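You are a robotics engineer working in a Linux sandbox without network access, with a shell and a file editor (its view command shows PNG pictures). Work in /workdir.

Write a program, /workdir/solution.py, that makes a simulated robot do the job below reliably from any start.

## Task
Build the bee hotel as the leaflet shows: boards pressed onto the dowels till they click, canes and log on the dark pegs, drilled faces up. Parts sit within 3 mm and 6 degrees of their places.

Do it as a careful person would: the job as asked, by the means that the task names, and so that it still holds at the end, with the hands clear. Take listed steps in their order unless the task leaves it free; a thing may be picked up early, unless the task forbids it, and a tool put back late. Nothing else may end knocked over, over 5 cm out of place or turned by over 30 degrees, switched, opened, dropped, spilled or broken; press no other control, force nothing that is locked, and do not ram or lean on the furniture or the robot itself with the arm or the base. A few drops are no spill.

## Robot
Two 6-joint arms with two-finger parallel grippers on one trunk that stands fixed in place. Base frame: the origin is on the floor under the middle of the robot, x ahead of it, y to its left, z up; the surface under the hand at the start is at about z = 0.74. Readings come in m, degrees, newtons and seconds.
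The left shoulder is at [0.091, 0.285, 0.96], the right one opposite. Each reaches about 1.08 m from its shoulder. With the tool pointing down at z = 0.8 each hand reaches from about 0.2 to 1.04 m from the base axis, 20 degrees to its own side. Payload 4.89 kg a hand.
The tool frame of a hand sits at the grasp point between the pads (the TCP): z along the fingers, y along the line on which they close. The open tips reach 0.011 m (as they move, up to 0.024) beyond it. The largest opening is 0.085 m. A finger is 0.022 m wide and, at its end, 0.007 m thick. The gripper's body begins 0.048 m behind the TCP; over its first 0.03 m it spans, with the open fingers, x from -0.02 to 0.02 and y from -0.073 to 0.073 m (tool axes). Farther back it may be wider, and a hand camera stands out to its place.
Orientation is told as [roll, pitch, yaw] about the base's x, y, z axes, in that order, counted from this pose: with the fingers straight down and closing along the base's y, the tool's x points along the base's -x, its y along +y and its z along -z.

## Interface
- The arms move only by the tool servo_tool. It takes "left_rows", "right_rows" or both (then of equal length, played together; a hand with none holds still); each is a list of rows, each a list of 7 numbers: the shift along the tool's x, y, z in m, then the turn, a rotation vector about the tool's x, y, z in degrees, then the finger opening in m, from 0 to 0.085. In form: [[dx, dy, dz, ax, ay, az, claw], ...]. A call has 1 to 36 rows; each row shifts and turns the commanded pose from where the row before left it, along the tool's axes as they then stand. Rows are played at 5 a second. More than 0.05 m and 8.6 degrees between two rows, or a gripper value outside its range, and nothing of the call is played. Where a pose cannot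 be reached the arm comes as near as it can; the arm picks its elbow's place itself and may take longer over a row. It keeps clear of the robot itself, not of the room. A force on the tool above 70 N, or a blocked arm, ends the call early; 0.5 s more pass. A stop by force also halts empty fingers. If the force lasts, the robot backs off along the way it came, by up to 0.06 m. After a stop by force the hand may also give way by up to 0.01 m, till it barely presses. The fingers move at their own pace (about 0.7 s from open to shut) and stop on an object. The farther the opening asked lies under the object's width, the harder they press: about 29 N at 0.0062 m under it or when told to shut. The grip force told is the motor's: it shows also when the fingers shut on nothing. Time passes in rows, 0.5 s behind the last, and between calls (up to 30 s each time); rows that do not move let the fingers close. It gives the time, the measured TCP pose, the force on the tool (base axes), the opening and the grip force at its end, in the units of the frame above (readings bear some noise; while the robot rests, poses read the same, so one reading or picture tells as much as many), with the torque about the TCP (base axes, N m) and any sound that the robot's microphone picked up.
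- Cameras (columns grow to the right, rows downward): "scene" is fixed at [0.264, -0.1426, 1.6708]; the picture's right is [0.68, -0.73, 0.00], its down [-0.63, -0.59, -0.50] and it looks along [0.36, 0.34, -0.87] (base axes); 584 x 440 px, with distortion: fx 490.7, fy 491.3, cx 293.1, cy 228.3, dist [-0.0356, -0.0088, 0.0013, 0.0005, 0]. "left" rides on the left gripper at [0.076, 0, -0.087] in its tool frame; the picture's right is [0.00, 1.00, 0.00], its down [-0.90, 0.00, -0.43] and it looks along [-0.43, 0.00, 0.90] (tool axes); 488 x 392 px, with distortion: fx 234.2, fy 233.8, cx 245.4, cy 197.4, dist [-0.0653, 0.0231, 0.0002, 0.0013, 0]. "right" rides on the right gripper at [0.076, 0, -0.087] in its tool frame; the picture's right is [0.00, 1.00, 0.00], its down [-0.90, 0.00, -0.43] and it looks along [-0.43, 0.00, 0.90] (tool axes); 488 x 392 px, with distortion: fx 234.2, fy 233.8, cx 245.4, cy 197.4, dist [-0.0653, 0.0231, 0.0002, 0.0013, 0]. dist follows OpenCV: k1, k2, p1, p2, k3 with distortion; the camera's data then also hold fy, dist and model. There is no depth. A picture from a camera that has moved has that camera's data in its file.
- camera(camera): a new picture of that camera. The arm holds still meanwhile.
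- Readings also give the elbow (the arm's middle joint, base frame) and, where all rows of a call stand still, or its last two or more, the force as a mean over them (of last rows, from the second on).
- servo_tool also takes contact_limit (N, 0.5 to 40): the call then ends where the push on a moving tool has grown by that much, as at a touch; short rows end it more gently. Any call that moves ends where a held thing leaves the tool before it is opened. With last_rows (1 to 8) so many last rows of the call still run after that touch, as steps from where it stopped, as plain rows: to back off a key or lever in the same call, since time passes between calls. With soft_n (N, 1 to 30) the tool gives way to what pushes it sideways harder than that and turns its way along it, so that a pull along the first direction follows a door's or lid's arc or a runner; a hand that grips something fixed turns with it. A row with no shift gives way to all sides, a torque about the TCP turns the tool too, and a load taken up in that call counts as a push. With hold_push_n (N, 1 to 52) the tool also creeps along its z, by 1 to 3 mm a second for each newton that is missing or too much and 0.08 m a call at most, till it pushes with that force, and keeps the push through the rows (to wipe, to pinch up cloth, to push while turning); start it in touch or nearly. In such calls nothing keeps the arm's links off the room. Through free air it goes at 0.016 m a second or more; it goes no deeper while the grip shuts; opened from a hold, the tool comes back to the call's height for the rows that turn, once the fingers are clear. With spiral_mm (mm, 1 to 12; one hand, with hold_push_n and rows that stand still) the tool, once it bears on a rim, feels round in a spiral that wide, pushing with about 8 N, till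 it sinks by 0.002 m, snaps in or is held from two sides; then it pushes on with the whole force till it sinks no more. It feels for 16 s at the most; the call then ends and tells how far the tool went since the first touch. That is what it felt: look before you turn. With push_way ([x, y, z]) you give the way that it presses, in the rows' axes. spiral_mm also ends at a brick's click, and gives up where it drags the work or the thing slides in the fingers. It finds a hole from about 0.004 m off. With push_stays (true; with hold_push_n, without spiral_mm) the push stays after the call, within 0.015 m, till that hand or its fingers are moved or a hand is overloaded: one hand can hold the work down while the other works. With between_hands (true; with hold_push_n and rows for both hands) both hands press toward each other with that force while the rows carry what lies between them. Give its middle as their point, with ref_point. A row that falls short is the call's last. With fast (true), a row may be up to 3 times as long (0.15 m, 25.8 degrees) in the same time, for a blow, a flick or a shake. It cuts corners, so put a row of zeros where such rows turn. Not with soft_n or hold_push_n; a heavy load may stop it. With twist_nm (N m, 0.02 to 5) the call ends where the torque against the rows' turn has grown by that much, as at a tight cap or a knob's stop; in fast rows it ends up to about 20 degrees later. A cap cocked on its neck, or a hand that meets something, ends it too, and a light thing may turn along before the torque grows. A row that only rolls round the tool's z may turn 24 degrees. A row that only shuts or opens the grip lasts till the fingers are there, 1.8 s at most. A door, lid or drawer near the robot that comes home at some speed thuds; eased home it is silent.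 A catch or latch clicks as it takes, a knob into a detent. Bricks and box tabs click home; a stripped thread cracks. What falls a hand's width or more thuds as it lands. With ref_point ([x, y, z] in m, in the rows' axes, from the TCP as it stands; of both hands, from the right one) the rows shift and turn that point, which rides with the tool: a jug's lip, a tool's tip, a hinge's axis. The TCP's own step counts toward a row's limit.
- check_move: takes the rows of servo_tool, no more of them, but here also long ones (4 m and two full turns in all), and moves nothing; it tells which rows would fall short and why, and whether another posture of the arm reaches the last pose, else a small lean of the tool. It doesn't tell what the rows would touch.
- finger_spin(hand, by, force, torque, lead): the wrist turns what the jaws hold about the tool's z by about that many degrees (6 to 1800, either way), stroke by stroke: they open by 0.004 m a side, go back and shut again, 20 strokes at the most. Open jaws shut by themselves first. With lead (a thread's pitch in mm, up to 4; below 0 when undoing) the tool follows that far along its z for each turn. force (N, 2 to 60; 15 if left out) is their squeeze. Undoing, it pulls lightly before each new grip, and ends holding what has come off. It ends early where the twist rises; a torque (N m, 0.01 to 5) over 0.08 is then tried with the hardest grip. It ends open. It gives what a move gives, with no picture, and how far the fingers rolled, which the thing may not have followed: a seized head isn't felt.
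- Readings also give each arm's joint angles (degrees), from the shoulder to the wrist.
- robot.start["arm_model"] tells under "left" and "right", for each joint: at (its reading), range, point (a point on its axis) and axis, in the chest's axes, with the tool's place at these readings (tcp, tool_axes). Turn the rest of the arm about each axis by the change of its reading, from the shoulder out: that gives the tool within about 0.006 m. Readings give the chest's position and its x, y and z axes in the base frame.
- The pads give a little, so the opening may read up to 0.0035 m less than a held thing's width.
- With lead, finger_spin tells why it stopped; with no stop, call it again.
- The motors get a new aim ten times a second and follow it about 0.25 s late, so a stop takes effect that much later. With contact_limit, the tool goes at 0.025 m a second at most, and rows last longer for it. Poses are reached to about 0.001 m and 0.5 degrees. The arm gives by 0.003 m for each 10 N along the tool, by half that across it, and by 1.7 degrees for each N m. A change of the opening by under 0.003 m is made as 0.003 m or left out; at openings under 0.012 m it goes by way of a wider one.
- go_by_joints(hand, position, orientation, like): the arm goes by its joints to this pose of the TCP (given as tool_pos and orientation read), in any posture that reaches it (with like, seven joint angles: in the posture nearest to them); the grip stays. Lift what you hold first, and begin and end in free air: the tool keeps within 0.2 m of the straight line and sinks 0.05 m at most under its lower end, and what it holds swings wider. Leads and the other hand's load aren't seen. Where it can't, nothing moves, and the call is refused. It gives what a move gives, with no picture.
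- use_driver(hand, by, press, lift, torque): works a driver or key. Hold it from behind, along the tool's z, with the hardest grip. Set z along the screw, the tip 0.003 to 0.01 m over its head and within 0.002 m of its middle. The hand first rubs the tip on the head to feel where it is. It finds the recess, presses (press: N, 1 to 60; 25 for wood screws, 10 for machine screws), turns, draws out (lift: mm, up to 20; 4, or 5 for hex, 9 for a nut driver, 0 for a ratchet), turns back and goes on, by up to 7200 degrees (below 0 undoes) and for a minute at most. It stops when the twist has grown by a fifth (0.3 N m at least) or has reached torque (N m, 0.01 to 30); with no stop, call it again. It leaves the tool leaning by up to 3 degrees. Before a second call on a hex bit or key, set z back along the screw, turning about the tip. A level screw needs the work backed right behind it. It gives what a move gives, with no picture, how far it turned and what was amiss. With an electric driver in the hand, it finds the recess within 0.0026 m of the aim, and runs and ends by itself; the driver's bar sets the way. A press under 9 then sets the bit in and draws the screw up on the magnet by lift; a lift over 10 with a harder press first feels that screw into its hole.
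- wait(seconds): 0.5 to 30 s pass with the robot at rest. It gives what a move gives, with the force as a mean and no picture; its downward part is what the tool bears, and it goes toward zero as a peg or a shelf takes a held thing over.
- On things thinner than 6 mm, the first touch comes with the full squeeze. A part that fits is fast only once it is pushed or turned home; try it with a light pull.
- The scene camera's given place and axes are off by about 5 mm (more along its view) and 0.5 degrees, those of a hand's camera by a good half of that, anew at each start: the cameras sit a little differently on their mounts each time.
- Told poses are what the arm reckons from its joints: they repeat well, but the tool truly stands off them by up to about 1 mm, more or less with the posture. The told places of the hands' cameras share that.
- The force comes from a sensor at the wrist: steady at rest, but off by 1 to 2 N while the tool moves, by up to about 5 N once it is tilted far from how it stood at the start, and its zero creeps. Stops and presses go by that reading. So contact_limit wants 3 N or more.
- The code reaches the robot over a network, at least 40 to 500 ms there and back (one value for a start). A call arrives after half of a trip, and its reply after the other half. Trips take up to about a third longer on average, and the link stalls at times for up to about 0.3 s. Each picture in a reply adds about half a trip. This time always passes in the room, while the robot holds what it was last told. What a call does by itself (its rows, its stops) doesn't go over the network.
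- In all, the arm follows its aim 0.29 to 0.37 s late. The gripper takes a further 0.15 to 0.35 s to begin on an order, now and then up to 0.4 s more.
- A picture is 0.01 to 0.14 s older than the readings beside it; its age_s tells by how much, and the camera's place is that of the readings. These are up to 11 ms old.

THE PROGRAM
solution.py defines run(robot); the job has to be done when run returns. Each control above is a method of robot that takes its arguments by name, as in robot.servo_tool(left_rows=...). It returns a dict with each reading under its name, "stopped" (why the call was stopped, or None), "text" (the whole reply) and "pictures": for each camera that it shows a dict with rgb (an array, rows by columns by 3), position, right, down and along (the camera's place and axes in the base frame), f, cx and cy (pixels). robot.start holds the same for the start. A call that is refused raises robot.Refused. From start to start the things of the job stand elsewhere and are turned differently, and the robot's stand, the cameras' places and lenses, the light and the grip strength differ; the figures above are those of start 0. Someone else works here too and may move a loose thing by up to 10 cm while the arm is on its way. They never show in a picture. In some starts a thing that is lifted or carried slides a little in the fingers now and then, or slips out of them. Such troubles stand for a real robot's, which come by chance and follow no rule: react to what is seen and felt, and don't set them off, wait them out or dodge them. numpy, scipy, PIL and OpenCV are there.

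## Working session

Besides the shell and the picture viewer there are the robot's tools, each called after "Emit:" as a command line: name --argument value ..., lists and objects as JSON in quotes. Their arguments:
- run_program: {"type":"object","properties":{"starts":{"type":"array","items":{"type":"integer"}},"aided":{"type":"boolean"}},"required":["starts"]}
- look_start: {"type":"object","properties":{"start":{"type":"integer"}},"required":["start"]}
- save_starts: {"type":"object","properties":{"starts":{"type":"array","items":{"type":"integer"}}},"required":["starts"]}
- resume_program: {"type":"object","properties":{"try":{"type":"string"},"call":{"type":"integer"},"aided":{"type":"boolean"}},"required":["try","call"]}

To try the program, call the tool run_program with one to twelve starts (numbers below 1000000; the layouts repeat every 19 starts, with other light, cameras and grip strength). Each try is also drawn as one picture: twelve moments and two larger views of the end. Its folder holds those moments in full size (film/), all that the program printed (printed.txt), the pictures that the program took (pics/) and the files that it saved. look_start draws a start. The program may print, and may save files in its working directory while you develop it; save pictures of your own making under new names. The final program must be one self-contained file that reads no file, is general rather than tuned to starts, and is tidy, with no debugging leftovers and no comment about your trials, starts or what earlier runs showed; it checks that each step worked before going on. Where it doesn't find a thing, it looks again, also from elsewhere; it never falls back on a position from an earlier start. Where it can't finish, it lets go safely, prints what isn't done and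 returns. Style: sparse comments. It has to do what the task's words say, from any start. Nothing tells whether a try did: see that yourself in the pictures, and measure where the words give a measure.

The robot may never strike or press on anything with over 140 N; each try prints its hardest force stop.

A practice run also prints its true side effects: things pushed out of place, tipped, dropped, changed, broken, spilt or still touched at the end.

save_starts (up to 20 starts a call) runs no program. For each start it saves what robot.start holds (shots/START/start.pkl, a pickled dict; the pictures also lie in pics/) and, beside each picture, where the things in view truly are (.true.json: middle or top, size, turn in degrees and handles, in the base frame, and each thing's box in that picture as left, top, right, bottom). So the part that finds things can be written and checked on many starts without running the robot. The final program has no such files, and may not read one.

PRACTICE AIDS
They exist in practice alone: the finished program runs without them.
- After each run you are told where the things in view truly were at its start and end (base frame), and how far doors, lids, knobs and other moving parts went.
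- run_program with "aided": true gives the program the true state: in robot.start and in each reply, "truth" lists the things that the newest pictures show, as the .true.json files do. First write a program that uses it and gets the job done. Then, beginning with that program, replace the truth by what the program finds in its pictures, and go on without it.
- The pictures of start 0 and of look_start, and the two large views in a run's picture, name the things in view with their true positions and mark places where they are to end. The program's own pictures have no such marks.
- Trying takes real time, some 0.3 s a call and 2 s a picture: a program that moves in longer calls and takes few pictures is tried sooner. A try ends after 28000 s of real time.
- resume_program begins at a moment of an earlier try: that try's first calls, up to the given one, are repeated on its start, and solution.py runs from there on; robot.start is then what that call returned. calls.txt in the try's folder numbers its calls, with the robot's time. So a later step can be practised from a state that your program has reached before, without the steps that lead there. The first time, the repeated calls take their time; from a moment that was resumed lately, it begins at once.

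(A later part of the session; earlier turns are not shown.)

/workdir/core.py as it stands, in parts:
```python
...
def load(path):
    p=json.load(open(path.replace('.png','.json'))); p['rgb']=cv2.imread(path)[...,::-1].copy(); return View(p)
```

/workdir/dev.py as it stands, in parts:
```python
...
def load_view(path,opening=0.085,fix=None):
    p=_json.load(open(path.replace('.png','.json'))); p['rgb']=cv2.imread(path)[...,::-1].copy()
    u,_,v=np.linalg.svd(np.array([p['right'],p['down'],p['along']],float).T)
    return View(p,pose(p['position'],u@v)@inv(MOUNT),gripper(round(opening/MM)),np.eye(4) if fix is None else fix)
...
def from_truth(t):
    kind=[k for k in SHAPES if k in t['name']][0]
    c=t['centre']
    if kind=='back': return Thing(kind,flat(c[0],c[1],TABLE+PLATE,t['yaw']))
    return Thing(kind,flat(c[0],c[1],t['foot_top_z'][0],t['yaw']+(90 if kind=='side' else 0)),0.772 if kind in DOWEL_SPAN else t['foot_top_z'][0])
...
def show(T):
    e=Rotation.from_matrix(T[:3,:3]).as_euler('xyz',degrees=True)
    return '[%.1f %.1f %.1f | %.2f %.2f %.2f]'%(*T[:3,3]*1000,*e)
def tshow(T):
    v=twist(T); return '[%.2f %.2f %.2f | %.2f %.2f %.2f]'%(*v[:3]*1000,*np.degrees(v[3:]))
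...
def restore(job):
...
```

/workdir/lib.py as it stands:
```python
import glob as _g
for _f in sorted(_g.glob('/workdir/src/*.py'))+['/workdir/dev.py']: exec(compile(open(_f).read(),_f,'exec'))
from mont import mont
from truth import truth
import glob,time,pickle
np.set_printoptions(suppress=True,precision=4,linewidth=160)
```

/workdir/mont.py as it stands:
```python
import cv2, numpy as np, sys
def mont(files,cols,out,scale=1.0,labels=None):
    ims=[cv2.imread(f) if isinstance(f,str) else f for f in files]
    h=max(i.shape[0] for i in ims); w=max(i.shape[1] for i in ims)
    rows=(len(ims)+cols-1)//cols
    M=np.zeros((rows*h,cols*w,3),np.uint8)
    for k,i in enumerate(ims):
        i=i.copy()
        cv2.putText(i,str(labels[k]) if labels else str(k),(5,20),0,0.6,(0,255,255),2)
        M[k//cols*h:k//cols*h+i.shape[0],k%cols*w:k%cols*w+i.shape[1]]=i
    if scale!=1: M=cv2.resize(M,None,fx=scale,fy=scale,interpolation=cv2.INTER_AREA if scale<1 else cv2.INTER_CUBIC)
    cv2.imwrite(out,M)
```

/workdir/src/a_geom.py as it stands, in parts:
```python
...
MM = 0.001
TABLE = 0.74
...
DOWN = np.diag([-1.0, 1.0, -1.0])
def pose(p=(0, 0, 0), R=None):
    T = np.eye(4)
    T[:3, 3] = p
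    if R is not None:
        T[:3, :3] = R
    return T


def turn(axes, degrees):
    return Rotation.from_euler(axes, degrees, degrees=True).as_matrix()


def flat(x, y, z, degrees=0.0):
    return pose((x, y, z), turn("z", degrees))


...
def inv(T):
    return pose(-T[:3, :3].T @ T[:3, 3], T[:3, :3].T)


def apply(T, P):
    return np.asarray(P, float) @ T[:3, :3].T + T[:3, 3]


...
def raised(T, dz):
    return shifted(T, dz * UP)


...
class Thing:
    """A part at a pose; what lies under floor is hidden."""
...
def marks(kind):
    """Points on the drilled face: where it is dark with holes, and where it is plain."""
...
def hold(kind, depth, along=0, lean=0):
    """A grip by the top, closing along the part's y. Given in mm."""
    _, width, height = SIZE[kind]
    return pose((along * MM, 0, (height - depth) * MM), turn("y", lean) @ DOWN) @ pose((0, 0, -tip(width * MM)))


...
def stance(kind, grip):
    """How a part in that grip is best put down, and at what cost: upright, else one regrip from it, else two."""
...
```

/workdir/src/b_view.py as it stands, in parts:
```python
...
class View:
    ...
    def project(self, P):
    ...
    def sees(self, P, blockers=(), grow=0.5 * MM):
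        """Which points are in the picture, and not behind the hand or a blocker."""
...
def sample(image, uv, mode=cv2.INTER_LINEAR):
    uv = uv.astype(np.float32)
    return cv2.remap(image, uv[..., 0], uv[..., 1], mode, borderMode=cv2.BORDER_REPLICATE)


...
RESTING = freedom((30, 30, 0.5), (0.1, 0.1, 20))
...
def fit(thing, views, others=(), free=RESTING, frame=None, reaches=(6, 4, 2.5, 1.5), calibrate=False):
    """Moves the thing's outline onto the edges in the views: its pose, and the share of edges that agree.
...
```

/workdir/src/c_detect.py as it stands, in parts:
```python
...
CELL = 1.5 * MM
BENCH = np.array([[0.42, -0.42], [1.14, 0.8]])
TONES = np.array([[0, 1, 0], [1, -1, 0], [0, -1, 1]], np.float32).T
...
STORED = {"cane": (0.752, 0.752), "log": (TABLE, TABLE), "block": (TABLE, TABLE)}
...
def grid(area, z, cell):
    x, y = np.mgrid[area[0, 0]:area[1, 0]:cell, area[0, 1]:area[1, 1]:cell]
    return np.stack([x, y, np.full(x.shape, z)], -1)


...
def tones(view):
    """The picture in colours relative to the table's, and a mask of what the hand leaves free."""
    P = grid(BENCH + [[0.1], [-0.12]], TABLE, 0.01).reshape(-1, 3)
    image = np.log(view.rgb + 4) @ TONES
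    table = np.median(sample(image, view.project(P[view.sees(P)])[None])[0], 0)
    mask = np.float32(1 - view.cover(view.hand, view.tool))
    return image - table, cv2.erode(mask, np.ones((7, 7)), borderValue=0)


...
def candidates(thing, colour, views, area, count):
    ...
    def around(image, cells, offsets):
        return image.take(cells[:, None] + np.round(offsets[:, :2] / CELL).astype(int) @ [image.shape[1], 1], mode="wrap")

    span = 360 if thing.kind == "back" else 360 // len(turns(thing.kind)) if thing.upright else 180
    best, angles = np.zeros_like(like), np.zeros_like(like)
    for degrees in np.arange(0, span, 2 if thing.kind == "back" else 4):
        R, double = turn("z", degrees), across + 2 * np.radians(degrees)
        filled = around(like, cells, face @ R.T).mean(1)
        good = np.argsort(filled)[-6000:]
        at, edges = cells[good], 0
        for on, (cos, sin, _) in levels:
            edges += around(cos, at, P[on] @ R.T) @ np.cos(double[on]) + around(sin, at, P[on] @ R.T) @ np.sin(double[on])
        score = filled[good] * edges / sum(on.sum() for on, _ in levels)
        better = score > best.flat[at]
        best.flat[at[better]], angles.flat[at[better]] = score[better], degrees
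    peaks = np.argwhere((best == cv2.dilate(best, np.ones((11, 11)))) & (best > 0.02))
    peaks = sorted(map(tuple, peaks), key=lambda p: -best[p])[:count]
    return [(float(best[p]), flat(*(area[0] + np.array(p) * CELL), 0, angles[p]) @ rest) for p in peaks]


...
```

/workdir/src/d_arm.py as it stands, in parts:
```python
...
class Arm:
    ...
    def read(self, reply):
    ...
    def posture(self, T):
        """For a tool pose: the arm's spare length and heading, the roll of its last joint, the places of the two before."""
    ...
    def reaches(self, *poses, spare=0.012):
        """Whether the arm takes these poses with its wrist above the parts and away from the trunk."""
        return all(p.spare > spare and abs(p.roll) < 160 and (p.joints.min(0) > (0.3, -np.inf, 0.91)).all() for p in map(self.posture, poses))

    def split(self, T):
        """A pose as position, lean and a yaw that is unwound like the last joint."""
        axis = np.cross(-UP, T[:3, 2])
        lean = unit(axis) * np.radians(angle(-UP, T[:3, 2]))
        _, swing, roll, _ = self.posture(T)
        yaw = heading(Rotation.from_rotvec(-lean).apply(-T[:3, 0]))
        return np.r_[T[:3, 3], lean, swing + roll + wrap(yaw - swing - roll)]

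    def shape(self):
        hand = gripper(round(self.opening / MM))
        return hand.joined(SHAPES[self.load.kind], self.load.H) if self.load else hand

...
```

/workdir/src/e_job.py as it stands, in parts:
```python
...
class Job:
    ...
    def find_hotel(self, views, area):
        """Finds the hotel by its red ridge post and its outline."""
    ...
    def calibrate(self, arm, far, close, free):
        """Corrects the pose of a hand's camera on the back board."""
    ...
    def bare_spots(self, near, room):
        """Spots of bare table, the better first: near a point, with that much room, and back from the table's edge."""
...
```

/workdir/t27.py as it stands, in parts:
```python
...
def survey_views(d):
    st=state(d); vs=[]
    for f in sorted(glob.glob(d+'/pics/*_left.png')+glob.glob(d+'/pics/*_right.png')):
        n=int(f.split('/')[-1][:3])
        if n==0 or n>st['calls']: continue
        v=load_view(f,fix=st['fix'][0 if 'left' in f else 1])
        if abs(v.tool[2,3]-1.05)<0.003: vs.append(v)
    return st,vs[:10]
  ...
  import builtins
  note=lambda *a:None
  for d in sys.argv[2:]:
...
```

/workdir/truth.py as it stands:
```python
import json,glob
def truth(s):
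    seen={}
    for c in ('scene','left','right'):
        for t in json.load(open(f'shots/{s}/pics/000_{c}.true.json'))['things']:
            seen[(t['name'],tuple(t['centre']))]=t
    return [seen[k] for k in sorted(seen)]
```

```bash
cd /workdir && cat > t28.py <<'EOF'
from t27 import *
for d in sorted(glob.glob('runs/02[2367]*')):
    try: st,vs=survey_views(d)
    except Exception as e: continue
    if len(vs)<6: continue
    n=int(d.split('start')[1]); tr=truth(n); out=d[5:]+' %d'%len(vs)
    for t in tr:
        if 'log' in t['name'] or 'block' in t['name']:
            th=from_truth(t); P=apply(th.T,marks(th.kind)[1])
            s=[np.median(sample(tones(v)[0],v.project(P)[None])[0],0) for v in vs if v.sees(P).all()]
            if s: out+=' | %s %s'%(th.kind,np.round(np.median(s,0),2))
    print(out,flush=True)
EOF
export OMP_NUM_THREADS=1 OPENBLAS_NUM_THREADS=1; time python3 t28.py
```

```text
022_start3 10 | block [ 0.41 -0.03 -0.02] | block [ 0.36 -0.03 -0.02] | log [ 0.6  -0.16  0.13]
022_start5 10 | block [ 0.44 -0.02 -0.01] | block [ 0.38 -0.03 -0.04] | log [ 0.66 -0.17  0.14]
022_start6 10 | block [ 0.44 -0.04 -0.03] | block [ 0.54 -0.06  0.02] | log [ 0.64 -0.16  0.13]
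022_start7 10 | block [ 0.45 -0.05 -0.01] | block [ 0.44 -0.05  0.  ] | log [ 0.59 -0.17  0.14]
022_start8 10 | block [ 0.35 -0.02 -0.04] | block [ 0.43 -0.04 -0.02] | log [ 0.55 -0.15  0.11]
022_start9 10 | block [ 0.4  -0.03 -0.02] | block [ 0.5  -0.05  0.01] | log [ 0.55 -0.16  0.13]
023_start10 10 | block [ 0.41 -0.04 -0.02] | block [ 0.46 -0.05  0.  ] | log [ 0.54 -0.15  0.11]
023_start11 10 | block [ 0.37 -0.03 -0.03] | block [ 0.37 -0.03 -0.02] | log [ 0.56 -0.16  0.13]
023_start12 10 | block [ 0.48 -0.04 -0.02] | block [ 0.44 -0.04 -0.02] | log [ 0.66 -0.17  0.14]
023_start14 10 | block [ 0.42 -0.04 -0.02] | block [ 0.36 -0.03 -0.03] | log [ 0.64 -0.17  0.13]
023_start15 10 | block [ 0.43 -0.04 -0.02] | block [ 0.39 -0.04 -0.01] | log [ 0.64 -0.17  0.13]
023_start16 10 | block [ 0.44 -0.04 -0.02] | block [ 0.38 -0.03 -0.03] | log [ 0.57 -0.16  0.13]
023_start17 10 | block [ 0.4  -0.03 -0.01] | block [ 0.34 -0.03 -0.02] | log [ 0.56 -0.16  0.13]
023_start18 10 | block [ 0.44 -0.04 -0.03] | block [ 0.55 -0.05 -0.  ] | log [ 0.58 -0.16  0.12]
027_start13 10 | block [ 0.47 -0.03 -0.07] | block [ 0.49 -0.04 -0.01] | log [ 0.61 -0.09  0.05]
027_start3 10 | block [ 0.4  -0.03 -0.02] | block [ 0.39 -0.03 -0.02] | log [ 0.6  -0.16  0.13]
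real	0m5.121s
user	0m4.716s
sys	0m0.333s
```

```bash
cd /workdir && ls shots | sort -n | tr '\n' ' '; cat > t29.py <<'EOF'
from t27 import *
d='runs/027_start13'; st,vs=survey_views(d); tr=truth(13)
for v in vs:
    P = grid(BENCH + [[0.1], [-0.12]], TABLE, 0.01).reshape(-1, 3)
    image = np.log(v.rgb + 4) @ TONES
    table = np.median(sample(image, v.project(P[v.sees(P)])[None])[0], 0)
    out=str(np.round(table,2))
    for t in tr:
        if 'log' in t['name'] or 'block' in t['name']:
            th=from_truth(t); P=apply(th.T,marks(th.kind)[1])
            if v.sees(P).all(): out+=' | %s %s'%(th.kind,np.round(np.median(sample(tones(v)[0],v.project(P)[None])[0],0),2))
    print(out)
for d in ['runs/027_start3','runs/023_start12','runs/023_start18','runs/022_start6']:
  st,vs=survey_views(d)
  for v in vs[::3]:
    P = grid(BENCH + [[0.1], [-0.12]], TABLE, 0.01).reshape(-1, 3)
    image = np.log(v.rgb + 4) @ TONES
    print(d,np.round(np.median(sample(image, v.project(P[v.sees(P)])[None])[0], 0),2))
EOF
python3 t29.py
```

```text
0 1 2 3 4 5 6 7 8 9 10 11 12 13 14 15 16 17 18 [ 4.48  0.25 -0.31] | block [ 0.43  0.   -0.07] | block [ 0.55 -0.05 -0.  ]
[ 4.54  0.12 -0.24] | log [ 0.62 -0.02  0.02]
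[ 4.65  0.19 -0.29] | log [ 0.6  -0.09  0.07]
[ 4.56  0.26 -0.35] | block [ 0.42 -0.04 -0.02] | log [ 0.58 -0.15  0.12]
[ 4.4   0.38 -0.4 ]
[ 4.46  0.38 -0.4 ]
[ 4.47  0.35 -0.36]
[ 4.54  0.26 -0.29] | log [ 0.73 -0.09  0.03]
[ 4.48  0.34 -0.36] | block [ 0.48 -0.03 -0.07]
[ 4.48  0.36 -0.38] | block [ 0.47 -0.07 -0.01]
runs/027_start3 [ 4.49  0.29 -0.37]
runs/027_start3 [ 4.61  0.29 -0.38]
runs/027_start3 [ 4.49  0.34 -0.4 ]
runs/027_start3 [ 4.55  0.33 -0.4 ]
runs/023_start12 [ 4.54  0.26 -0.36]
runs/023_start12 [ 4.75  0.26 -0.38]
runs/023_start12 [ 4.43  0.31 -0.39]
runs/023_start12 [ 4.52  0.3  -0.39]
runs/023_start18 [ 4.49  0.29 -0.37]
runs/023_start18 [ 4.56  0.3  -0.4 ]
runs/023_start18 [ 4.31  0.31 -0.37]
runs/023_start18 [ 4.36  0.3  -0.37]
runs/022_start6 [ 4.66  0.32 -0.41]
runs/022_start6 [ 4.65  0.32 -0.42]
runs/022_start6 [ 4.5   0.31 -0.36]
runs/022_start6 [ 4.51  0.31 -0.36]
```

Emit:
save_starts --starts '[19,20,21,22,23,24,25,26,27,28,29,30,31,32,33,34,35,36,37,38]'

```text
shots/19: start.pkl, pics/000_scene.true.json, pics/000_right.true.json, pics/000_left.true.json
shots/20: start.pkl, pics/000_scene.true.json, pics/000_right.true.json, pics/000_left.true.json
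shots/21: start.pkl, pics/000_scene.true.json, pics/000_right.true.json, pics/000_left.true.json
shots/22: start.pkl, pics/000_scene.true.json, pics/000_right.true.json, pics/000_left.true.json
shots/23: start.pkl, pics/000_scene.true.json, pics/000_right.true.json, pics/000_left.true.json
shots/24: start.pkl, pics/000_scene.true.json, pics/000_right.true.json, pics/000_left.true.json
shots/25: start.pkl, pics/000_scene.true.json, pics/000_right.true.json, pics/000_left.true.json
shots/26: start.pkl, pics/000_scene.true.json, pics/000_right.true.json, pics/000_left.true.json
shots/27: start.pkl, pics/000_scene.true.json, pics/000_right.true.json, pics/000_left.true.json
shots/28: start.pkl, pics/000_scene.true.json, pics/000_right.true.json, pics/000_left.true.json
shots/29: start.pkl, pics/000_scene.true.json, pics/000_right.true.json, pics/000_left.true.json
shots/30: start.pkl, pics/000_scene.true.json, pics/000_right.true.json, pics/000_left.true.json
shots/31: start.pkl, pics/000_scene.true.json, pics/000_right.true.json, pics/000_left.true.json
shots/32: start.pkl, pics/000_scene.true.json, pics/000_right.true.json, pics/000_left.true.json
shots/33: start.pkl, pics/000_scene.true.json, pics/000_right.true.json, pics/000_left.true.json
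shots/34: start.pkl, pics/000_scene.true.json, pics/000_right.true.json, pics/000_left.true.json
shots/35: start.pkl, pics/000_scene.true.json, pics/000_right.true.json, pics/000_left.true.json
shots/36: start.pkl, pics/000_scene.true.json, pics/000_right.true.json, pics/000_left.true.json
shots/37: start.pkl, pics/000_scene.true.json, pics/000_right.true.json, pics/000_left.true.json
shots/38: start.pkl, pics/000_scene.true.json, pics/000_right.true.json, pics/000_left.true.json
```

```bash
cd /workdir && python3 - <<'EOF'
import re
p='src/c_detect.py'; s=open(p).read()
s=s.replace('''    table = np.median(sample(image, view.project(P[view.sees(P)])[None])[0], 0)
''','''    seen = sample(cv2.blur(image, (3, 3)), view.project(P[view.sees(P)])[None])[0]
    table = seen[np.argsort(seen[:, 1] - seen[:, 2])[len(seen) * 4 // 5]]
    for _ in range(3):
        table = np.median(seen[np.abs(seen - table)[:, 1:].max(1) < 0.12], 0)
''')
s=s.replace('''        good = np.argsort(filled)[-6000:]
''','''        good = np.flatnonzero(filled > min(np.sort(filled)[-6000:].min(initial=1), 1 if thing.kind == "back" else 0.15))
''')
s=s.replace('''    peaks = np.argwhere((best == cv2.dilate(best, np.ones((11, 11)))) & (best > 0.02))
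''','''    peaks = np.argwhere((best == cv2.dilate(best, np.ones((25, 25)))) & (best > 0.02))
''')
open(p,'w').write(s)
EOF
sed -i 's/  note=lambda \*a:None/  import lib; lib.note=lambda *a:None/' t27.py
export OMP_NUM_THREADS=1 OPENBLAS_NUM_THREADS=1; python3 t28.py; (python3 t27.py all runs/027_* runs/022* > tmp/a.txt &  python3 t27.py all runs/023* > tmp/b.txt; wait); cat tmp/a.txt tmp/b.txt
```

```text
022_start3 10 | block [ 0.4  -0.05 -0.  ] | block [ 0.34 -0.05 -0.  ] | log [ 0.6  -0.18  0.14]
022_start5 10 | block [ 0.45 -0.04  0.  ] | block [ 0.4  -0.06 -0.02] | log [ 0.67 -0.19  0.15]
022_start6 10 | block [ 0.46 -0.05 -0.02] | block [ 0.56 -0.08  0.04] | log [ 0.65 -0.19  0.15]
022_start7 10 | block [ 0.44 -0.06  0.01] | block [ 0.44 -0.06  0.01] | log [ 0.56 -0.19  0.15]
022_start8 10 | block [ 0.38 -0.05 -0.02] | block [ 0.45 -0.05 -0.  ] | log [ 0.58 -0.18  0.13]
022_start9 10 | block [ 0.38 -0.05 -0.01] | block [ 0.5  -0.06  0.02] | log [ 0.55 -0.17  0.14]
023_start10 10 | block [ 0.41 -0.06 -0.  ] | block [ 0.46 -0.07  0.02] | log [ 0.54 -0.16  0.13]
023_start11 10 | block [ 0.38 -0.05 -0.02] | block [ 0.4  -0.05 -0.  ] | log [ 0.59 -0.17  0.15]
023_start12 10 | block [ 0.47 -0.06 -0.01] | block [ 0.46 -0.06  0.01] | log [ 0.62 -0.19  0.15]
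023_start14 10 | block [ 0.42 -0.05  0.  ] | block [ 0.36 -0.04 -0.02] | log [ 0.63 -0.18  0.14]
023_start15 10 | block [ 0.43 -0.07 -0.01] | block [ 0.39 -0.06  0.  ] | log [ 0.67 -0.19  0.15]
023_start16 10 | block [ 0.44 -0.05 -0.01] | block [ 0.37 -0.05 -0.01] | log [ 0.57 -0.17  0.14]
023_start17 10 | block [ 0.4  -0.05 -0.  ] | block [ 0.35 -0.05 -0.01] | log [ 0.57 -0.18  0.14]
023_start18 10 | block [ 0.42 -0.06 -0.01] | block [ 0.54 -0.07  0.01] | log [ 0.59 -0.18  0.14]
027_start13 10 | block [ 0.5  -0.06 -0.02] | block [ 0.53 -0.08  0.03] | log [ 0.75 -0.19  0.14]
027_start3 10 | block [ 0.39 -0.05 -0.  ] | block [ 0.39 -0.05 -0.01] | log [ 0.61 -0.18  0.14]
runs/027_start13 10 | cane 7/7 e48 6s | cross 3/3 e1 14s | side 2/2 e1 4s | block 2/2 e1 10s | log 1/1 e1 5s | roof 2/2 e1 4s
runs/027_start3 10 | cane 7/7 e47 5s | cross 3/3 e1 10s | side 2/2 e1 4s | block 2/2 e1 11s | log 1/1 e1 4s | roof 2/2 e2 3s
runs/022_start3 10 | cane 7/7 e47 4s | cross 3/3 e1 9s | side 2/2 e1 4s | block 2/2 e2 9s | log 1/1 e2 3s | roof 2/2 e2 3s
runs/022_start5 10 | cane 7/7 e50 5s | cross 3/3 e2 10s | side 2/2 e2 4s | block 2/2 e2 9s | log 1/1 e2 4s | roof 2/2 e2 4s
runs/022_start6 10 | cane 7/7 e47 4s | cross 3/3 e1 12s | side 2/2 e1 4s | block 2/2 e1 9s | log 1/1 e0 4s | roof 2/2 e1 4s
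runs/022_start7 10 | cane 7/7 e47 5s | cross 3/3 e2 8s | side 2/2 e2 4s | block 2/2 e2 9s | log 1/1 e1 4s | roof 2/2 e1 4s
runs/022_start8 10 | cane 7/7 e48 4s | cross 3/3 e2 7s | side 2/2 e1 4s | block 2/2 e1 8s | log 1/1 e1 3s | roof 2/2 e2 3s
runs/022_start9 10 | cane 7/7 e47 3s | cross 2/3 e2 6s!!! | side 2/2 e1 3s | block 1/2 e1 8s!!! | log 1/1 e2 3s | roof 2/2 e2 3s
runs/023_start10 10 | cane 5/7 e2 6s!!! | cross 0/3 e0 12s!!! | side 2/2 e2 4s | block 1/2 e3 13s!!! | log 1/1 e2 4s | roof 0/2 e0 4s!!!
runs/023_start11 10 | cane 7/7 e47 4s | cross 3/3 e2 10s | side 2/2 e2 4s | block 2/2 e2 10s | log 1/1 e2 4s | roof 2/2 e2 4s
runs/023_start12 10 | cane 7/7 e47 4s | cross 3/3 e4 9s | side 2/2 e3 4s | block 2/2 e1 9s | log 1/1 e2 4s | roof 2/2 e1 3s
runs/023_start13 [Errno 2] No such file or directory: 'runs/023_start13/state_00.pkl'
runs/023_start14 10 | cane 7/7 e48 5s | cross 3/3 e2 11s | side 2/2 e1 4s | block 2/2 e1 10s | log 1/1 e0 4s | roof 2/2 e2 4s
runs/023_start15 10 | cane 7/7 e47 4s | cross 3/3 e1 7s | side 2/2 e2 4s | block 2/2 e2 12s | log 1/1 e1 4s | roof 2/2 e2 4s
runs/023_start16 10 | cane 7/7 e47 4s | cross 3/3 e1 9s | side 2/2 e2 3s | block 2/2 e2 9s | log 1/1 e1 4s | roof 2/2 e2 4s
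runs/023_start17 10 | cane 7/7 e46 4s | cross 3/3 e2 9s | side 2/2 e3 3s | block 2/2 e2 9s | log 1/1 e3 3s | roof 2/2 e2 3s
runs/023_start18 10 | cane 4/7 e47 3s!!! | cross 2/3 e2 6s!!! | side 2/2 e2 3s | block 2/2 e2 7s | log 1/1 e2 3s | roof 0/2 e0 3s!!!
```

```bash
cd /workdir && for r in 022_start9 023_start10 023_start18; do echo == $r; sed -n '1,/checkpoint 0/p' runs/$r/log.txt | grep -v '^candidate\|^stock' | cut -c1-200 | head -20; done; python3 - <<'EOF'
from t27 import *
for d in ['runs/022_start9','runs/023_start10','runs/023_start18']:
    st,vs=survey_views(d); print(d,tshow(st['fix'][0]),tshow(st['fix'][1]),[np.round(v.tool[:2,3],2).tolist() for v in vs])
    for v in vs:
        im,m=tones(v); print(np.round((np.log(v.rgb+4)@TONES-im)[0,0],2),end=' ')
    print()
EOF
```

```text
== 022_start9
find_hotel [0.86, 0.32, 0.3, 0.4, 0.35]
calibrate left [812.5 306.2 751.7 | 0.15 -0.07 111.83] 0.906 [1.23 0.73 3.43 | -0.14 -0.08 0.39]
calibrate right [812.5 306.2 752.0 | -0.00 -0.00 111.84] 0.872 [1.21 -1.93 1.71 | -0.12 -0.22 0.21]
find_hotel [0.68, 0.33, 0.34, 0.35, 0.43, 0.68]
find_hotel [0.63, 0.37, 0.31, 0.33, 0.42, 0.62]
checkpoint 0 call 74 cane cpu 95
== 023_start10
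find_hotel [0.76, 0.24, 0.19, 0.34, 0.29]
calibrate left [678.0 210.0 751.1 | 0.15 0.00 104.84] 0.846 [-0.03 0.33 3.66 | 0.02 -0.26 0.63]
calibrate right [678.0 210.0 752.0 | -0.00 -0.00 104.85] 0.747 [6.95 0.80 2.27 | -0.46 0.13 0.32]
find_hotel [0.55, 0.23, 0.28, 0.28, 0.18, 0.55]
find_hotel [0.52, 0.23, 0.24, 0.35, 0.22, 0.51]
checkpoint 0 call 74 cane cpu 90
== 023_start18
find_hotel [0.87, 0.39, 0.3, 0.38, 0.33]
calibrate left [645.4 117.4 752.6 | 0.11 0.05 101.94] 0.902 [-1.31 -0.26 -1.53 | -0.23 -0.24 0.41]
calibrate right [645.4 117.4 752.0 | -0.00 -0.00 101.96] 0.831 [3.14 -1.51 2.14 | -0.35 -0.27 0.16]
find_hotel [0.65, 0.28, 0.29, 0.39, 0.29, 0.65]
find_hotel [0.62, 0.28, 0.3, 0.37, 0.27, 0.62]
checkpoint 0 call 74 cane cpu 117
runs/022_start9 [1.23 0.73 3.43 | -0.14 -0.08 0.39] [1.21 -1.93 1.71 | -0.12 -0.22 0.21] [[0.6, -0.02], [0.8, -0.02], [0.8, -0.24], [0.6, -0.24], [0.6, 0.58], [0.8, 0.56], [0.8, 0.34], [0.8, 0.12], [0.6, 0.12], [0.6, 0.34]]
[ 4.42  0.34 -0.41] [ 4.39  0.34 -0.41] [ 4.47  0.34 -0.41] [ 4.55  0.34 -0.41] [ 4.66  0.31 -0.38] [ 4.69  0.31 -0.37] [ 4.64  0.31 -0.38] [ 4.71  0.3  -0.38] [ 4.64  0.31 -0.38] [ 4.67  0.31 -0.38] 
runs/023_start10 [-0.03 0.33 3.66 | 0.02 -0.26 0.63] [6.95 0.80 2.27 | -0.46 0.13 0.32] [[0.6, -0.02], [0.8, -0.02], [0.8, -0.24], [0.6, -0.24], [0.6, 0.58], [0.8, 0.56], [0.8, 0.34], [0.8, 0.12], [0.6, 0.12], [0.6, 0.34]]
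[ 4.67  0.28 -0.38] [ 4.7   0.28 -0.37] [ 4.76  0.28 -0.38] [ 4.77  0.28 -0.38] [ 4.62  0.31 -0.36] [ 4.67  0.31 -0.36] [ 4.64  0.31 -0.36] [ 4.67  0.29 -0.36] [ 4.69  0.3  -0.37] [ 4.71  0.3  -0.37] 
runs/023_start18 [-1.31 -0.26 -1.53 | -0.23 -0.24 0.41] [3.14 -1.51 2.14 | -0.35 -0.27 0.16] [[0.6, -0.02], [0.8, -0.02], [0.8, -0.24], [0.6, -0.24], [0.6, 0.58], [0.8, 0.56], [0.8, 0.34], [0.8, 0.12], [0.6, 0.12], [0.6, 0.34]]
[ 4.48  0.32 -0.39] [ 4.52  0.31 -0.39] [ 4.46  0.32 -0.4 ] [ 4.54  0.32 -0.4 ] [ 4.34  0.32 -0.39] [ 4.32  0.32 -0.38] [ 4.32  0.32 -0.39] [ 4.39  0.32 -0.38] [ 4.37  0.32 -0.39] [ 4.37  0.32 -0.39] 
```

```bash
cd /workdir && cat > t30.py <<'EOF'
from t27 import *
for d in sys.argv[1:]:
    st,vs=survey_views(d); tr=truth(int(d.split('start')[1]))
    print(d,show(st['hotel']))
    for t in tr:
        th=from_truth(t); th.floor=STORED.get(th.kind,(0,TABLE))[1]
        if th.kind=='cane': th.T[2,3]=0.752
        out='%s %s:'%(th.kind,np.round(th.middle,3))
        for name,v in (('R',vs[:4]),('L',vs[4:]),('all',vs)):
            T,sh=fit(th,v,[],reaches=(6,4,3,2)); out+=' %s %s %.2f'%(name,np.round((T-th.T)[:3,3]*1000,1),sh)
        print(out)
EOF
python3 t30.py runs/023_start10 runs/022_start9 runs/023_start18
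```

```text
runs/023_start10 [676.6 210.0 752.0 | 0.00 0.00 105.18]
back [0.677 0.209 0.796]: R [ 1.   0.9 -0. ] 0.76 L [-0.   1.7 -1.7] 0.45 all [ 1.   1.6 -1.2] 0.54
cane [ 0.704 -0.153  0.794]: R [-0.5  1.1 -0.1] 0.64 L [-2.   4.8  0.1] 0.68 all [-1.   1.5 -0.2] 0.55
cane [ 0.704 -0.105  0.794]: R [-0.2  0.9  0.1] 0.67 L [-1.6 -1.6 -0.3] 0.66 all [-0.6  0.5 -0. ] 0.60
cane [ 0.704 -0.057  0.794]: R [-0.1  1.7  0.2] 0.68 L [-1.3 -0.9 -0.1] 0.72 all [-0.4  1.3  0.1] 0.58
cane [ 0.752 -0.105  0.794]: R [-0.5  0.4  0. ] 0.66 L [-1.4 -2.4 -0.2] 0.61 all [-1.  -0.7 -0.3] 0.54
cane [ 0.752 -0.057  0.794]: R [-0.3  1.2  0.2] 0.67 L [-1.2 -1.9 -0.3] 0.59 all [-0.7  1.   0. ] 0.56
cross [0.673 0.413 0.783]: R [0. 0. 0.] 0.00 L [ 1.8  0.6 -0.2] 0.39 all [ 1.7  0.7 -0.2] 0.43
cross [0.733 0.406 0.783]: R [2.2 0.2 0. ] 0.89 L [ 1.  -1.7 -0. ] 0.47 all [ 0.6 -1.8  0. ] 0.44
cross [0.792 0.399 0.783]: R [ 1.6  1.3 -0. ] 0.91 L [ 1.1 -2.7 -0.3] 0.44 all [ 0.9 -2.6 -0.1] 0.50
block [0.537 0.027 0.782]: R [ 0.4  2.1 -0.2] 0.70 L [-1.6  3.3 -0.3] 0.49 all [ 0.2  2.5 -0.6] 0.58
block [ 0.802 -0.218  0.782]: R [-0.9  1.3 -0.1] 0.70 L [-4.3  1.3 -0.5] 0.70 all [-1.6  1.4 -0.2] 0.53
log [ 0.612 -0.07   0.782]: R [-0.8  1.1 -0.3] 0.84 L [-2.5  2.1 -0. ] 0.87 all [-1.7  1.5 -0.4] 0.78
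roof [0.683 0.587 0.798]: R [0. 0. 0.] 0.00 L [ 3.8  2.8 -1. ] 0.39 all [ 3.8  2.8 -1. ] 0.39
roof [0.737 0.549 0.798]: R [0. 0. 0.] 0.00 L [ 2.9  0.3 -0.1] 0.51 all [ 2.9  0.3 -0.1] 0.51
side [0.75  0.061 0.783]: R [0.3 1.5 0.2] 0.82 L [-3.1  1.5 -0.5] 0.56 all [-0.   1.7 -0.2] 0.60
side [0.753 0.001 0.783]: R [-0.3  1.3  0.5] 0.84 L [-4.9  1.3 -0.3] 0.57 all [-0.5  1.5  0. ] 0.65
runs/022_start9 [813.1 305.3 752.0 | 0.00 0.00 112.49]
back [0.812 0.305 0.796]: R [ 0.5  1.3 -0. ] 0.85 L [-0.4  0.8 -0.7] 0.61 all [ 0.1  0.9 -0.2] 0.66
cane [ 0.779 -0.088  0.794]: R [-0.9  0.9  0.1] 0.93 L [-0.7 -2.  -0.1] 0.57 all [-1.1  0.9 -0.1] 0.75
cane [ 0.78  -0.04   0.794]: R [-1.1  0.9  0.1] 0.85 L [-2.1  1.9 -0.2] 0.73 all [-1.4  1.  -0.4] 0.81
cane [0.78  0.008 0.794]: R [-0.3  1.   0.2] 0.90 L [-2.3  0.1 -0.1] 0.70 all [-0.7  0.7  0.1] 0.75
cane [ 0.828 -0.04   0.794]: R [-1.2  0.  -0. ] 0.89 L [-2.9  0.8 -0.1] 0.60 all [-1.8 -0.2 -0.2] 0.75
cane [0.828 0.008 0.794]: R [-0.3  0.   0.1] 0.77 L [-3.1 -0.2 -0.1] 0.66 all [-1.  -0.3 -0.2] 0.64
cross [0.637 0.474 0.783]: R [0. 0. 0.] 0.00 L [ 1.   1.5 -0.1] 0.55 all [ 1.   1.5 -0.1] 0.55
cross [0.697 0.476 0.783]: R [0. 0. 0.] 0.00 L [1.1 0.9 0.3] 0.55 all [1.1 0.9 0.3] 0.55
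cross [0.757 0.479 0.783]: R [0. 0. 0.] 0.00 L [ 1.1 -0.6 -0. ] 0.52 all [ 1.1 -0.6 -0. ] 0.53
block [0.598 0.302 0.782]: R [-0.5  2.   0. ] 0.87 L [-1.6  1.5 -0.2] 0.53 all [-1.   1.5 -0.1] 0.57
block [ 0.916 -0.172  0.782]: R [-0.7  0.4  0. ] 0.88 L [-3.   2.1 -0.1] 0.83 all [-1.3  0.4  0. ] 0.78
log [ 0.593 -0.028  0.782]: R [-1.3  1.3 -0.4] 0.95 L [-2.6  2.4  0.1] 0.92 all [-1.7  1.6 -0.6] 0.87
roof [0.689 0.629 0.798]: R [0. 0. 0.] 0.00 L [1.7 0.4 0.2] 0.72 all [1.7 0.4 0.2] 0.72
roof [0.749 0.658 0.798]: R [0. 0. 0.] 0.00 L [ 0.9 -0.2  0.2] 0.73 all [ 0.9 -0.2  0.2] 0.73
side [0.776 0.07  0.783]: R [ 0.   1.2 -0. ] 0.80 L [-1.8  1.4 -0.8] 0.75 all [-0.3  1.3 -0.3] 0.73
side [0.784 0.13  0.783]: R [-0.5  0.7 -0.1] 0.83 L [-1.7  0.4 -0.9] 0.74 all [-0.8  0.6 -0.3] 0.77
runs/023_start18 [644.7 117.9 752.0 | 0.00 0.00 102.10]
back [0.646 0.117 0.796]: R [-0.7  0.2  0.1] 0.83 L [-2.3  1.5 -0.3] 0.62 all [-0.9  0.8 -0.6] 0.67
cane [ 0.752 -0.218  0.794]: R [-0.7 -0.5  0.3] 0.76 L [-3.1 -1.3 -0.1] 0.71 all [-0.9 -0.6  0.2] 0.64
cane [ 0.753 -0.17   0.794]: R [-0.  -0.1  0.4] 0.90 L [-3.3 -0.5 -0.3] 0.78 all [-0.6 -0.4  0.2] 0.64
cane [ 0.755 -0.122  0.794]: R [-0.3 -0.3  0.4] 0.84 L [-2.9 -0.5 -0.1] 0.80 all [-1.3 -1.1 -0. ] 0.61
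cane [ 0.801 -0.172  0.794]: R [-0.2 -0.3  0.3] 0.77 L [-3.4 -1.2 -0.2] 0.69 all [-2.3 -1.2 -0.4] 0.54
cane [ 0.803 -0.124  0.794]: R [-0.1  0.4  0.2] 0.78 L [-3.4 -1.3 -0.2] 0.72 all [-2.  -1.  -0.2] 0.57
cross [0.801 0.32  0.783]: R [-0.6  1.6  0.1] 0.78 L [-1.8 -1.1  0.7] 0.60 all [-1.5 -0.7  0.9] 0.56
cross [0.859 0.335 0.783]: R [ 0.   2.4 -0.1] 0.87 L [-0.2 -0.9  0.3] 0.56 all [-0.5 -0.1  0.6] 0.64
cross [0.917 0.351 0.783]: R [ 0.2  1.5 -0. ] 0.86 L [ 0.3 -2.   0.5] 0.70 all [-0.1 -1.6  0.8] 0.72
block [0.81  0.207 0.782]: R [-0.6  2.1  0.1] 0.97 L [-2.1 -0.   0.3] 0.51 all [-1.5  0.6  0.8] 0.60
block [ 0.973 -0.312  0.782]: R [ 0.5 -0.7  0.8] 0.85 L [-5.6 -0.9 -0. ] 0.88 all [ 0.3 -0.7  0.9] 0.75
log [ 0.658 -0.146  0.782]: R [-1.   0.4  0.3] 0.93 L [-3.9  1.4 -0.2] 0.85 all [-1.5  0.4  0.1] 0.69
roof [0.64  0.413 0.798]: R [0. 0. 0.] 0.00 L [ 0.7  1.4 -0.7] 0.54 all [ 0.7  1.4 -0.7] 0.54
roof [0.695 0.377 0.798]: R [-4.6 -2.7 -0. ] 1.00 L [-0.5  0.2 -0.7] 0.46 all [-1.  -0.2 -1. ] 0.53
side [ 0.862 -0.042  0.783]: R [-0.5  1.1  0.7] 0.82 L [-4.1  0.7 -0.1] 0.74 all [-1.8  0.6  1.2] 0.63
side [0.89  0.011 0.783]: R [-0.3  1.3  0.4] 0.84 L [-3.2 -0.1 -0.3] 0.81 all [-1.9  0.5  1.4] 0.65
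```

```bash
cd /workdir && cat > t31.py <<'EOF'
from t27 import *
import lib; lib.note=lambda *a:None
class R:
    def __init__(s,n): s.start=pickle.load(open(f'shots/{n}/start.pkl','rb'))
def first(d):
    n=int(d.split('start')[1]); job=Job(R(n))
    fs=[f for f in sorted(glob.glob(d+'/pics/*_left.png')+glob.glob(d+'/pics/*_right.png')) if not f.split('/')[-1].startswith('000')][:14]
    vs=[load_view(f,fix=(job.left if 'left' in f else job.right).fix) for f in fs]
    right,left,close=vs[:4],vs[4:10],vs[10:]
    return job,n,right,left,close
if __name__=='__main__':
 for d in sys.argv[1:]:
    job,n,right,left,close=first(d); tr=truth(n)
    ok=job.find_hotel(left,BENCH); a=job.calibrate(job.left,left,close,RESTING); b=job.calibrate(job.right,right,[],RESTING/1000)
    out=f'{d} {ok} {a} {b} {tshow(job.left.fix)} {tshow(job.right.fix)}\n   '
    for t in tr:
        th=from_truth(t); th.floor=STORED.get(th.kind,(0,TABLE))[1]
        if th.kind=='cane': th.T[2,3]=0.752
        T,sh=fit(th,left+right,[],reaches=(6,4,3,2)); out+=' %s %.1f %.2f'%(th.kind,np.linalg.norm((T-th.T)[:2,3])*1000,sh)
    print(out,flush=True)
EOF
export OMP_NUM_THREADS=1 OPENBLAS_NUM_THREADS=1; (python3 t31.py runs/023_start10 runs/022_start9 runs/027_start13 > tmp/a.txt & python3 t31.py runs/023_start18 runs/023_start13 runs/027_start3 > tmp/b.txt; wait); cat tmp/a.txt tmp/b.txt
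```

```text
runs/023_start10 True True True [-0.47 0.51 3.33 | 0.03 -0.03 -0.17] [6.40 2.55 2.16 | -0.33 0.21 0.18]
    back 1.5 0.79 cane 1.3 0.68 cane 1.2 0.68 cane 1.7 0.76 cane 0.9 0.69 cane 1.2 0.71 cross 2.0 0.93 cross 1.6 0.92 cross 1.2 0.91 block 2.1 0.67 block 1.8 0.72 log 1.3 0.89 roof 1.3 0.95 roof 1.2 0.92 side 1.6 0.86 side 1.7 0.82
runs/022_start9 True True True [1.21 0.51 3.30 | -0.21 0.01 -0.14] [0.26 0.28 1.95 | 0.05 -0.12 0.07]
    back 1.4 0.87 cane 0.9 0.85 cane 1.0 0.89 cane 1.1 0.90 cane 0.3 0.86 cane 0.5 0.78 cross 1.3 0.91 cross 1.5 0.95 cross 0.9 0.91 block 1.7 0.92 block 1.1 0.89 log 1.3 0.95 roof 1.3 0.92 roof 1.2 0.95 side 1.4 0.86 side 0.7 0.88
runs/027_start13 True True True [5.52 2.46 6.70 | -0.09 0.09 0.15] [-0.33 2.21 3.34 | -0.09 -0.02 0.03]
    back 0.7 0.86 cane 0.2 0.84 cane 0.8 0.87 cane 0.4 0.82 cane 0.9 0.87 cane 0.9 0.92 cross 0.5 0.85 cross 0.5 0.95 cross 0.9 0.90 block 1.2 0.82 block 1.3 0.85 log 1.0 0.96 roof 1.0 0.95 roof 0.5 0.97 side 1.2 0.94 side 0.6 0.96
runs/023_start18 True True True [-1.45 -0.22 -1.40 | -0.21 -0.11 -0.18] [2.93 -1.24 2.46 | -0.33 -0.22 0.15]
    back 0.7 0.86 cane 0.4 0.75 cane 0.0 0.86 cane 0.2 0.89 cane 0.3 0.79 cane 0.5 0.78 cross 1.3 0.86 cross 1.6 0.94 cross 0.8 0.90 block 1.6 0.91 block 0.4 0.83 log 1.0 0.95 roof 1.2 0.94 roof 1.0 0.98 side 1.4 0.88 side 1.4 0.89Traceback (most recent call last):
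  File "/workdir/t31.py", line 14, in <module>
    ok=job.find_hotel(left,BENCH); a=job.calibrate(job.left,left,close,RESTING); b=job.calibrate(job.right,right,[],RESTING/1000)
  File "/workdir/src/e_job.py", line 106, in find_hotel
    poses = [T for _, T in candidates(last, TOPS["roof"], views, area, 5)] + [last.T] * bool(self.hotel)
                           ~~~~~~~~~~^^^^^^^^^^^^^^^^^^^^^^^^^^^^^^^^^^^^
  File "/workdir/src/c_detect.py", line 90, in candidates
    levels = [(heights == z, evidence(views, area, z * MM, colour)) for z in set(heights) if np.mean(heights == z) > 0.1]
                             ~~~~~~~~^^^^^^^^^^^^^^^^^^^^^^^^^^^^^
  File "/workdir/src/c_detect.py", line 74, in evidence
    return [cv2.GaussianBlur(m.astype(np.float32), (0, 0), 0.7) for m in total / weights]
                                                                         ~~~~~~^~~~~~~~~
TypeError: 'float' object is not iterable
```

```bash
cd /workdir && cat > t32.py <<'EOF'
from t31 import *
def load_job(d,k):
    job=Job(R(int(d.split('start')[1]))); lib.RESUME=f'{d}/state_{k:02d}.pkl'; restore(job); return job
def P6(x,y,z,a,b,c): return pose(np.array([x,y,z])*MM,turn('xyz',[a,b,c]))
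def draw(job,extra=(),out='tmp/m.png'):
    b=job.bench; im=np.uint8(np.clip(128+b.rooms*2000,0,255)); im=cv2.cvtColor(im,cv2.COLOR_GRAY2BGR); im[b.heights>0,0]=255
    for t,c in [(t,(0,0,255)) for t in job.things]+[(t,(0,160,0)) for t in job.racks]+[(t,(0,255,255)) for t in extra]:
        for p in (apply(t.T,t.shape.wire)[:,:2]-BENCH[0])/CELL: cv2.circle(im,(int(p[1]),int(p[0])),1,c,-1)
    cv2.imwrite(out,im[::-1,::-1])
if __name__=='__main__':
    job=load_job('runs/027_start13',11); draw(job)
    th=Thing('block',P6(514.1,-47.3,763.5,-23.67,90,-2.93)); T=P6(534.8,-39.5,777.6,0,-30,-159.26)@pose(R=DOWN)
    H=inv(T)@th.T; print(show(inv(H))); c,rest=stance('block',inv(H)); print(c,show(rest),job.bench.front,job.bench.end)
    for arm in (job.left,job.right):
      why=collections.Counter()
      for P in job.bare_spots(np.array([.6,0,.74]),.045):
        if not job.left.reaches(raised(pose(P), 0.135) @ hold('block', 20), spare=0.04): continue
        for yaw in range(0,360,20):
            t=Thing('block',flat(*P[:2],0,yaw)@rest); W=t.T@inv(H); p=arm.posture(W)
            why['z' if p.joints[:,2].min()<0.91 else 'x' if p.joints[:,0].min()<0.3 else 'roll' if abs(p.roll)>160 else 'spare' if p.spare<0.012 else 'ok']+=1
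      print(why,p.joints)
EOF
python3 t32.py
```

```text
[-14.1 -0.0 22.1 | 180.00 -60.00 0.00]
2.2499999999999996 [0.0 0.0 740.0 | 0.00 0.00 0.00] 0.4345 0.677
Counter({'z': 14112}) [[0.2548 0.6915 0.8831]
 [0.1035 0.6242 0.9066]]
Counter({'z': 14112}) [[0.2548 0.6915 0.8831]
 [0.3543 0.5576 0.8929]]
```

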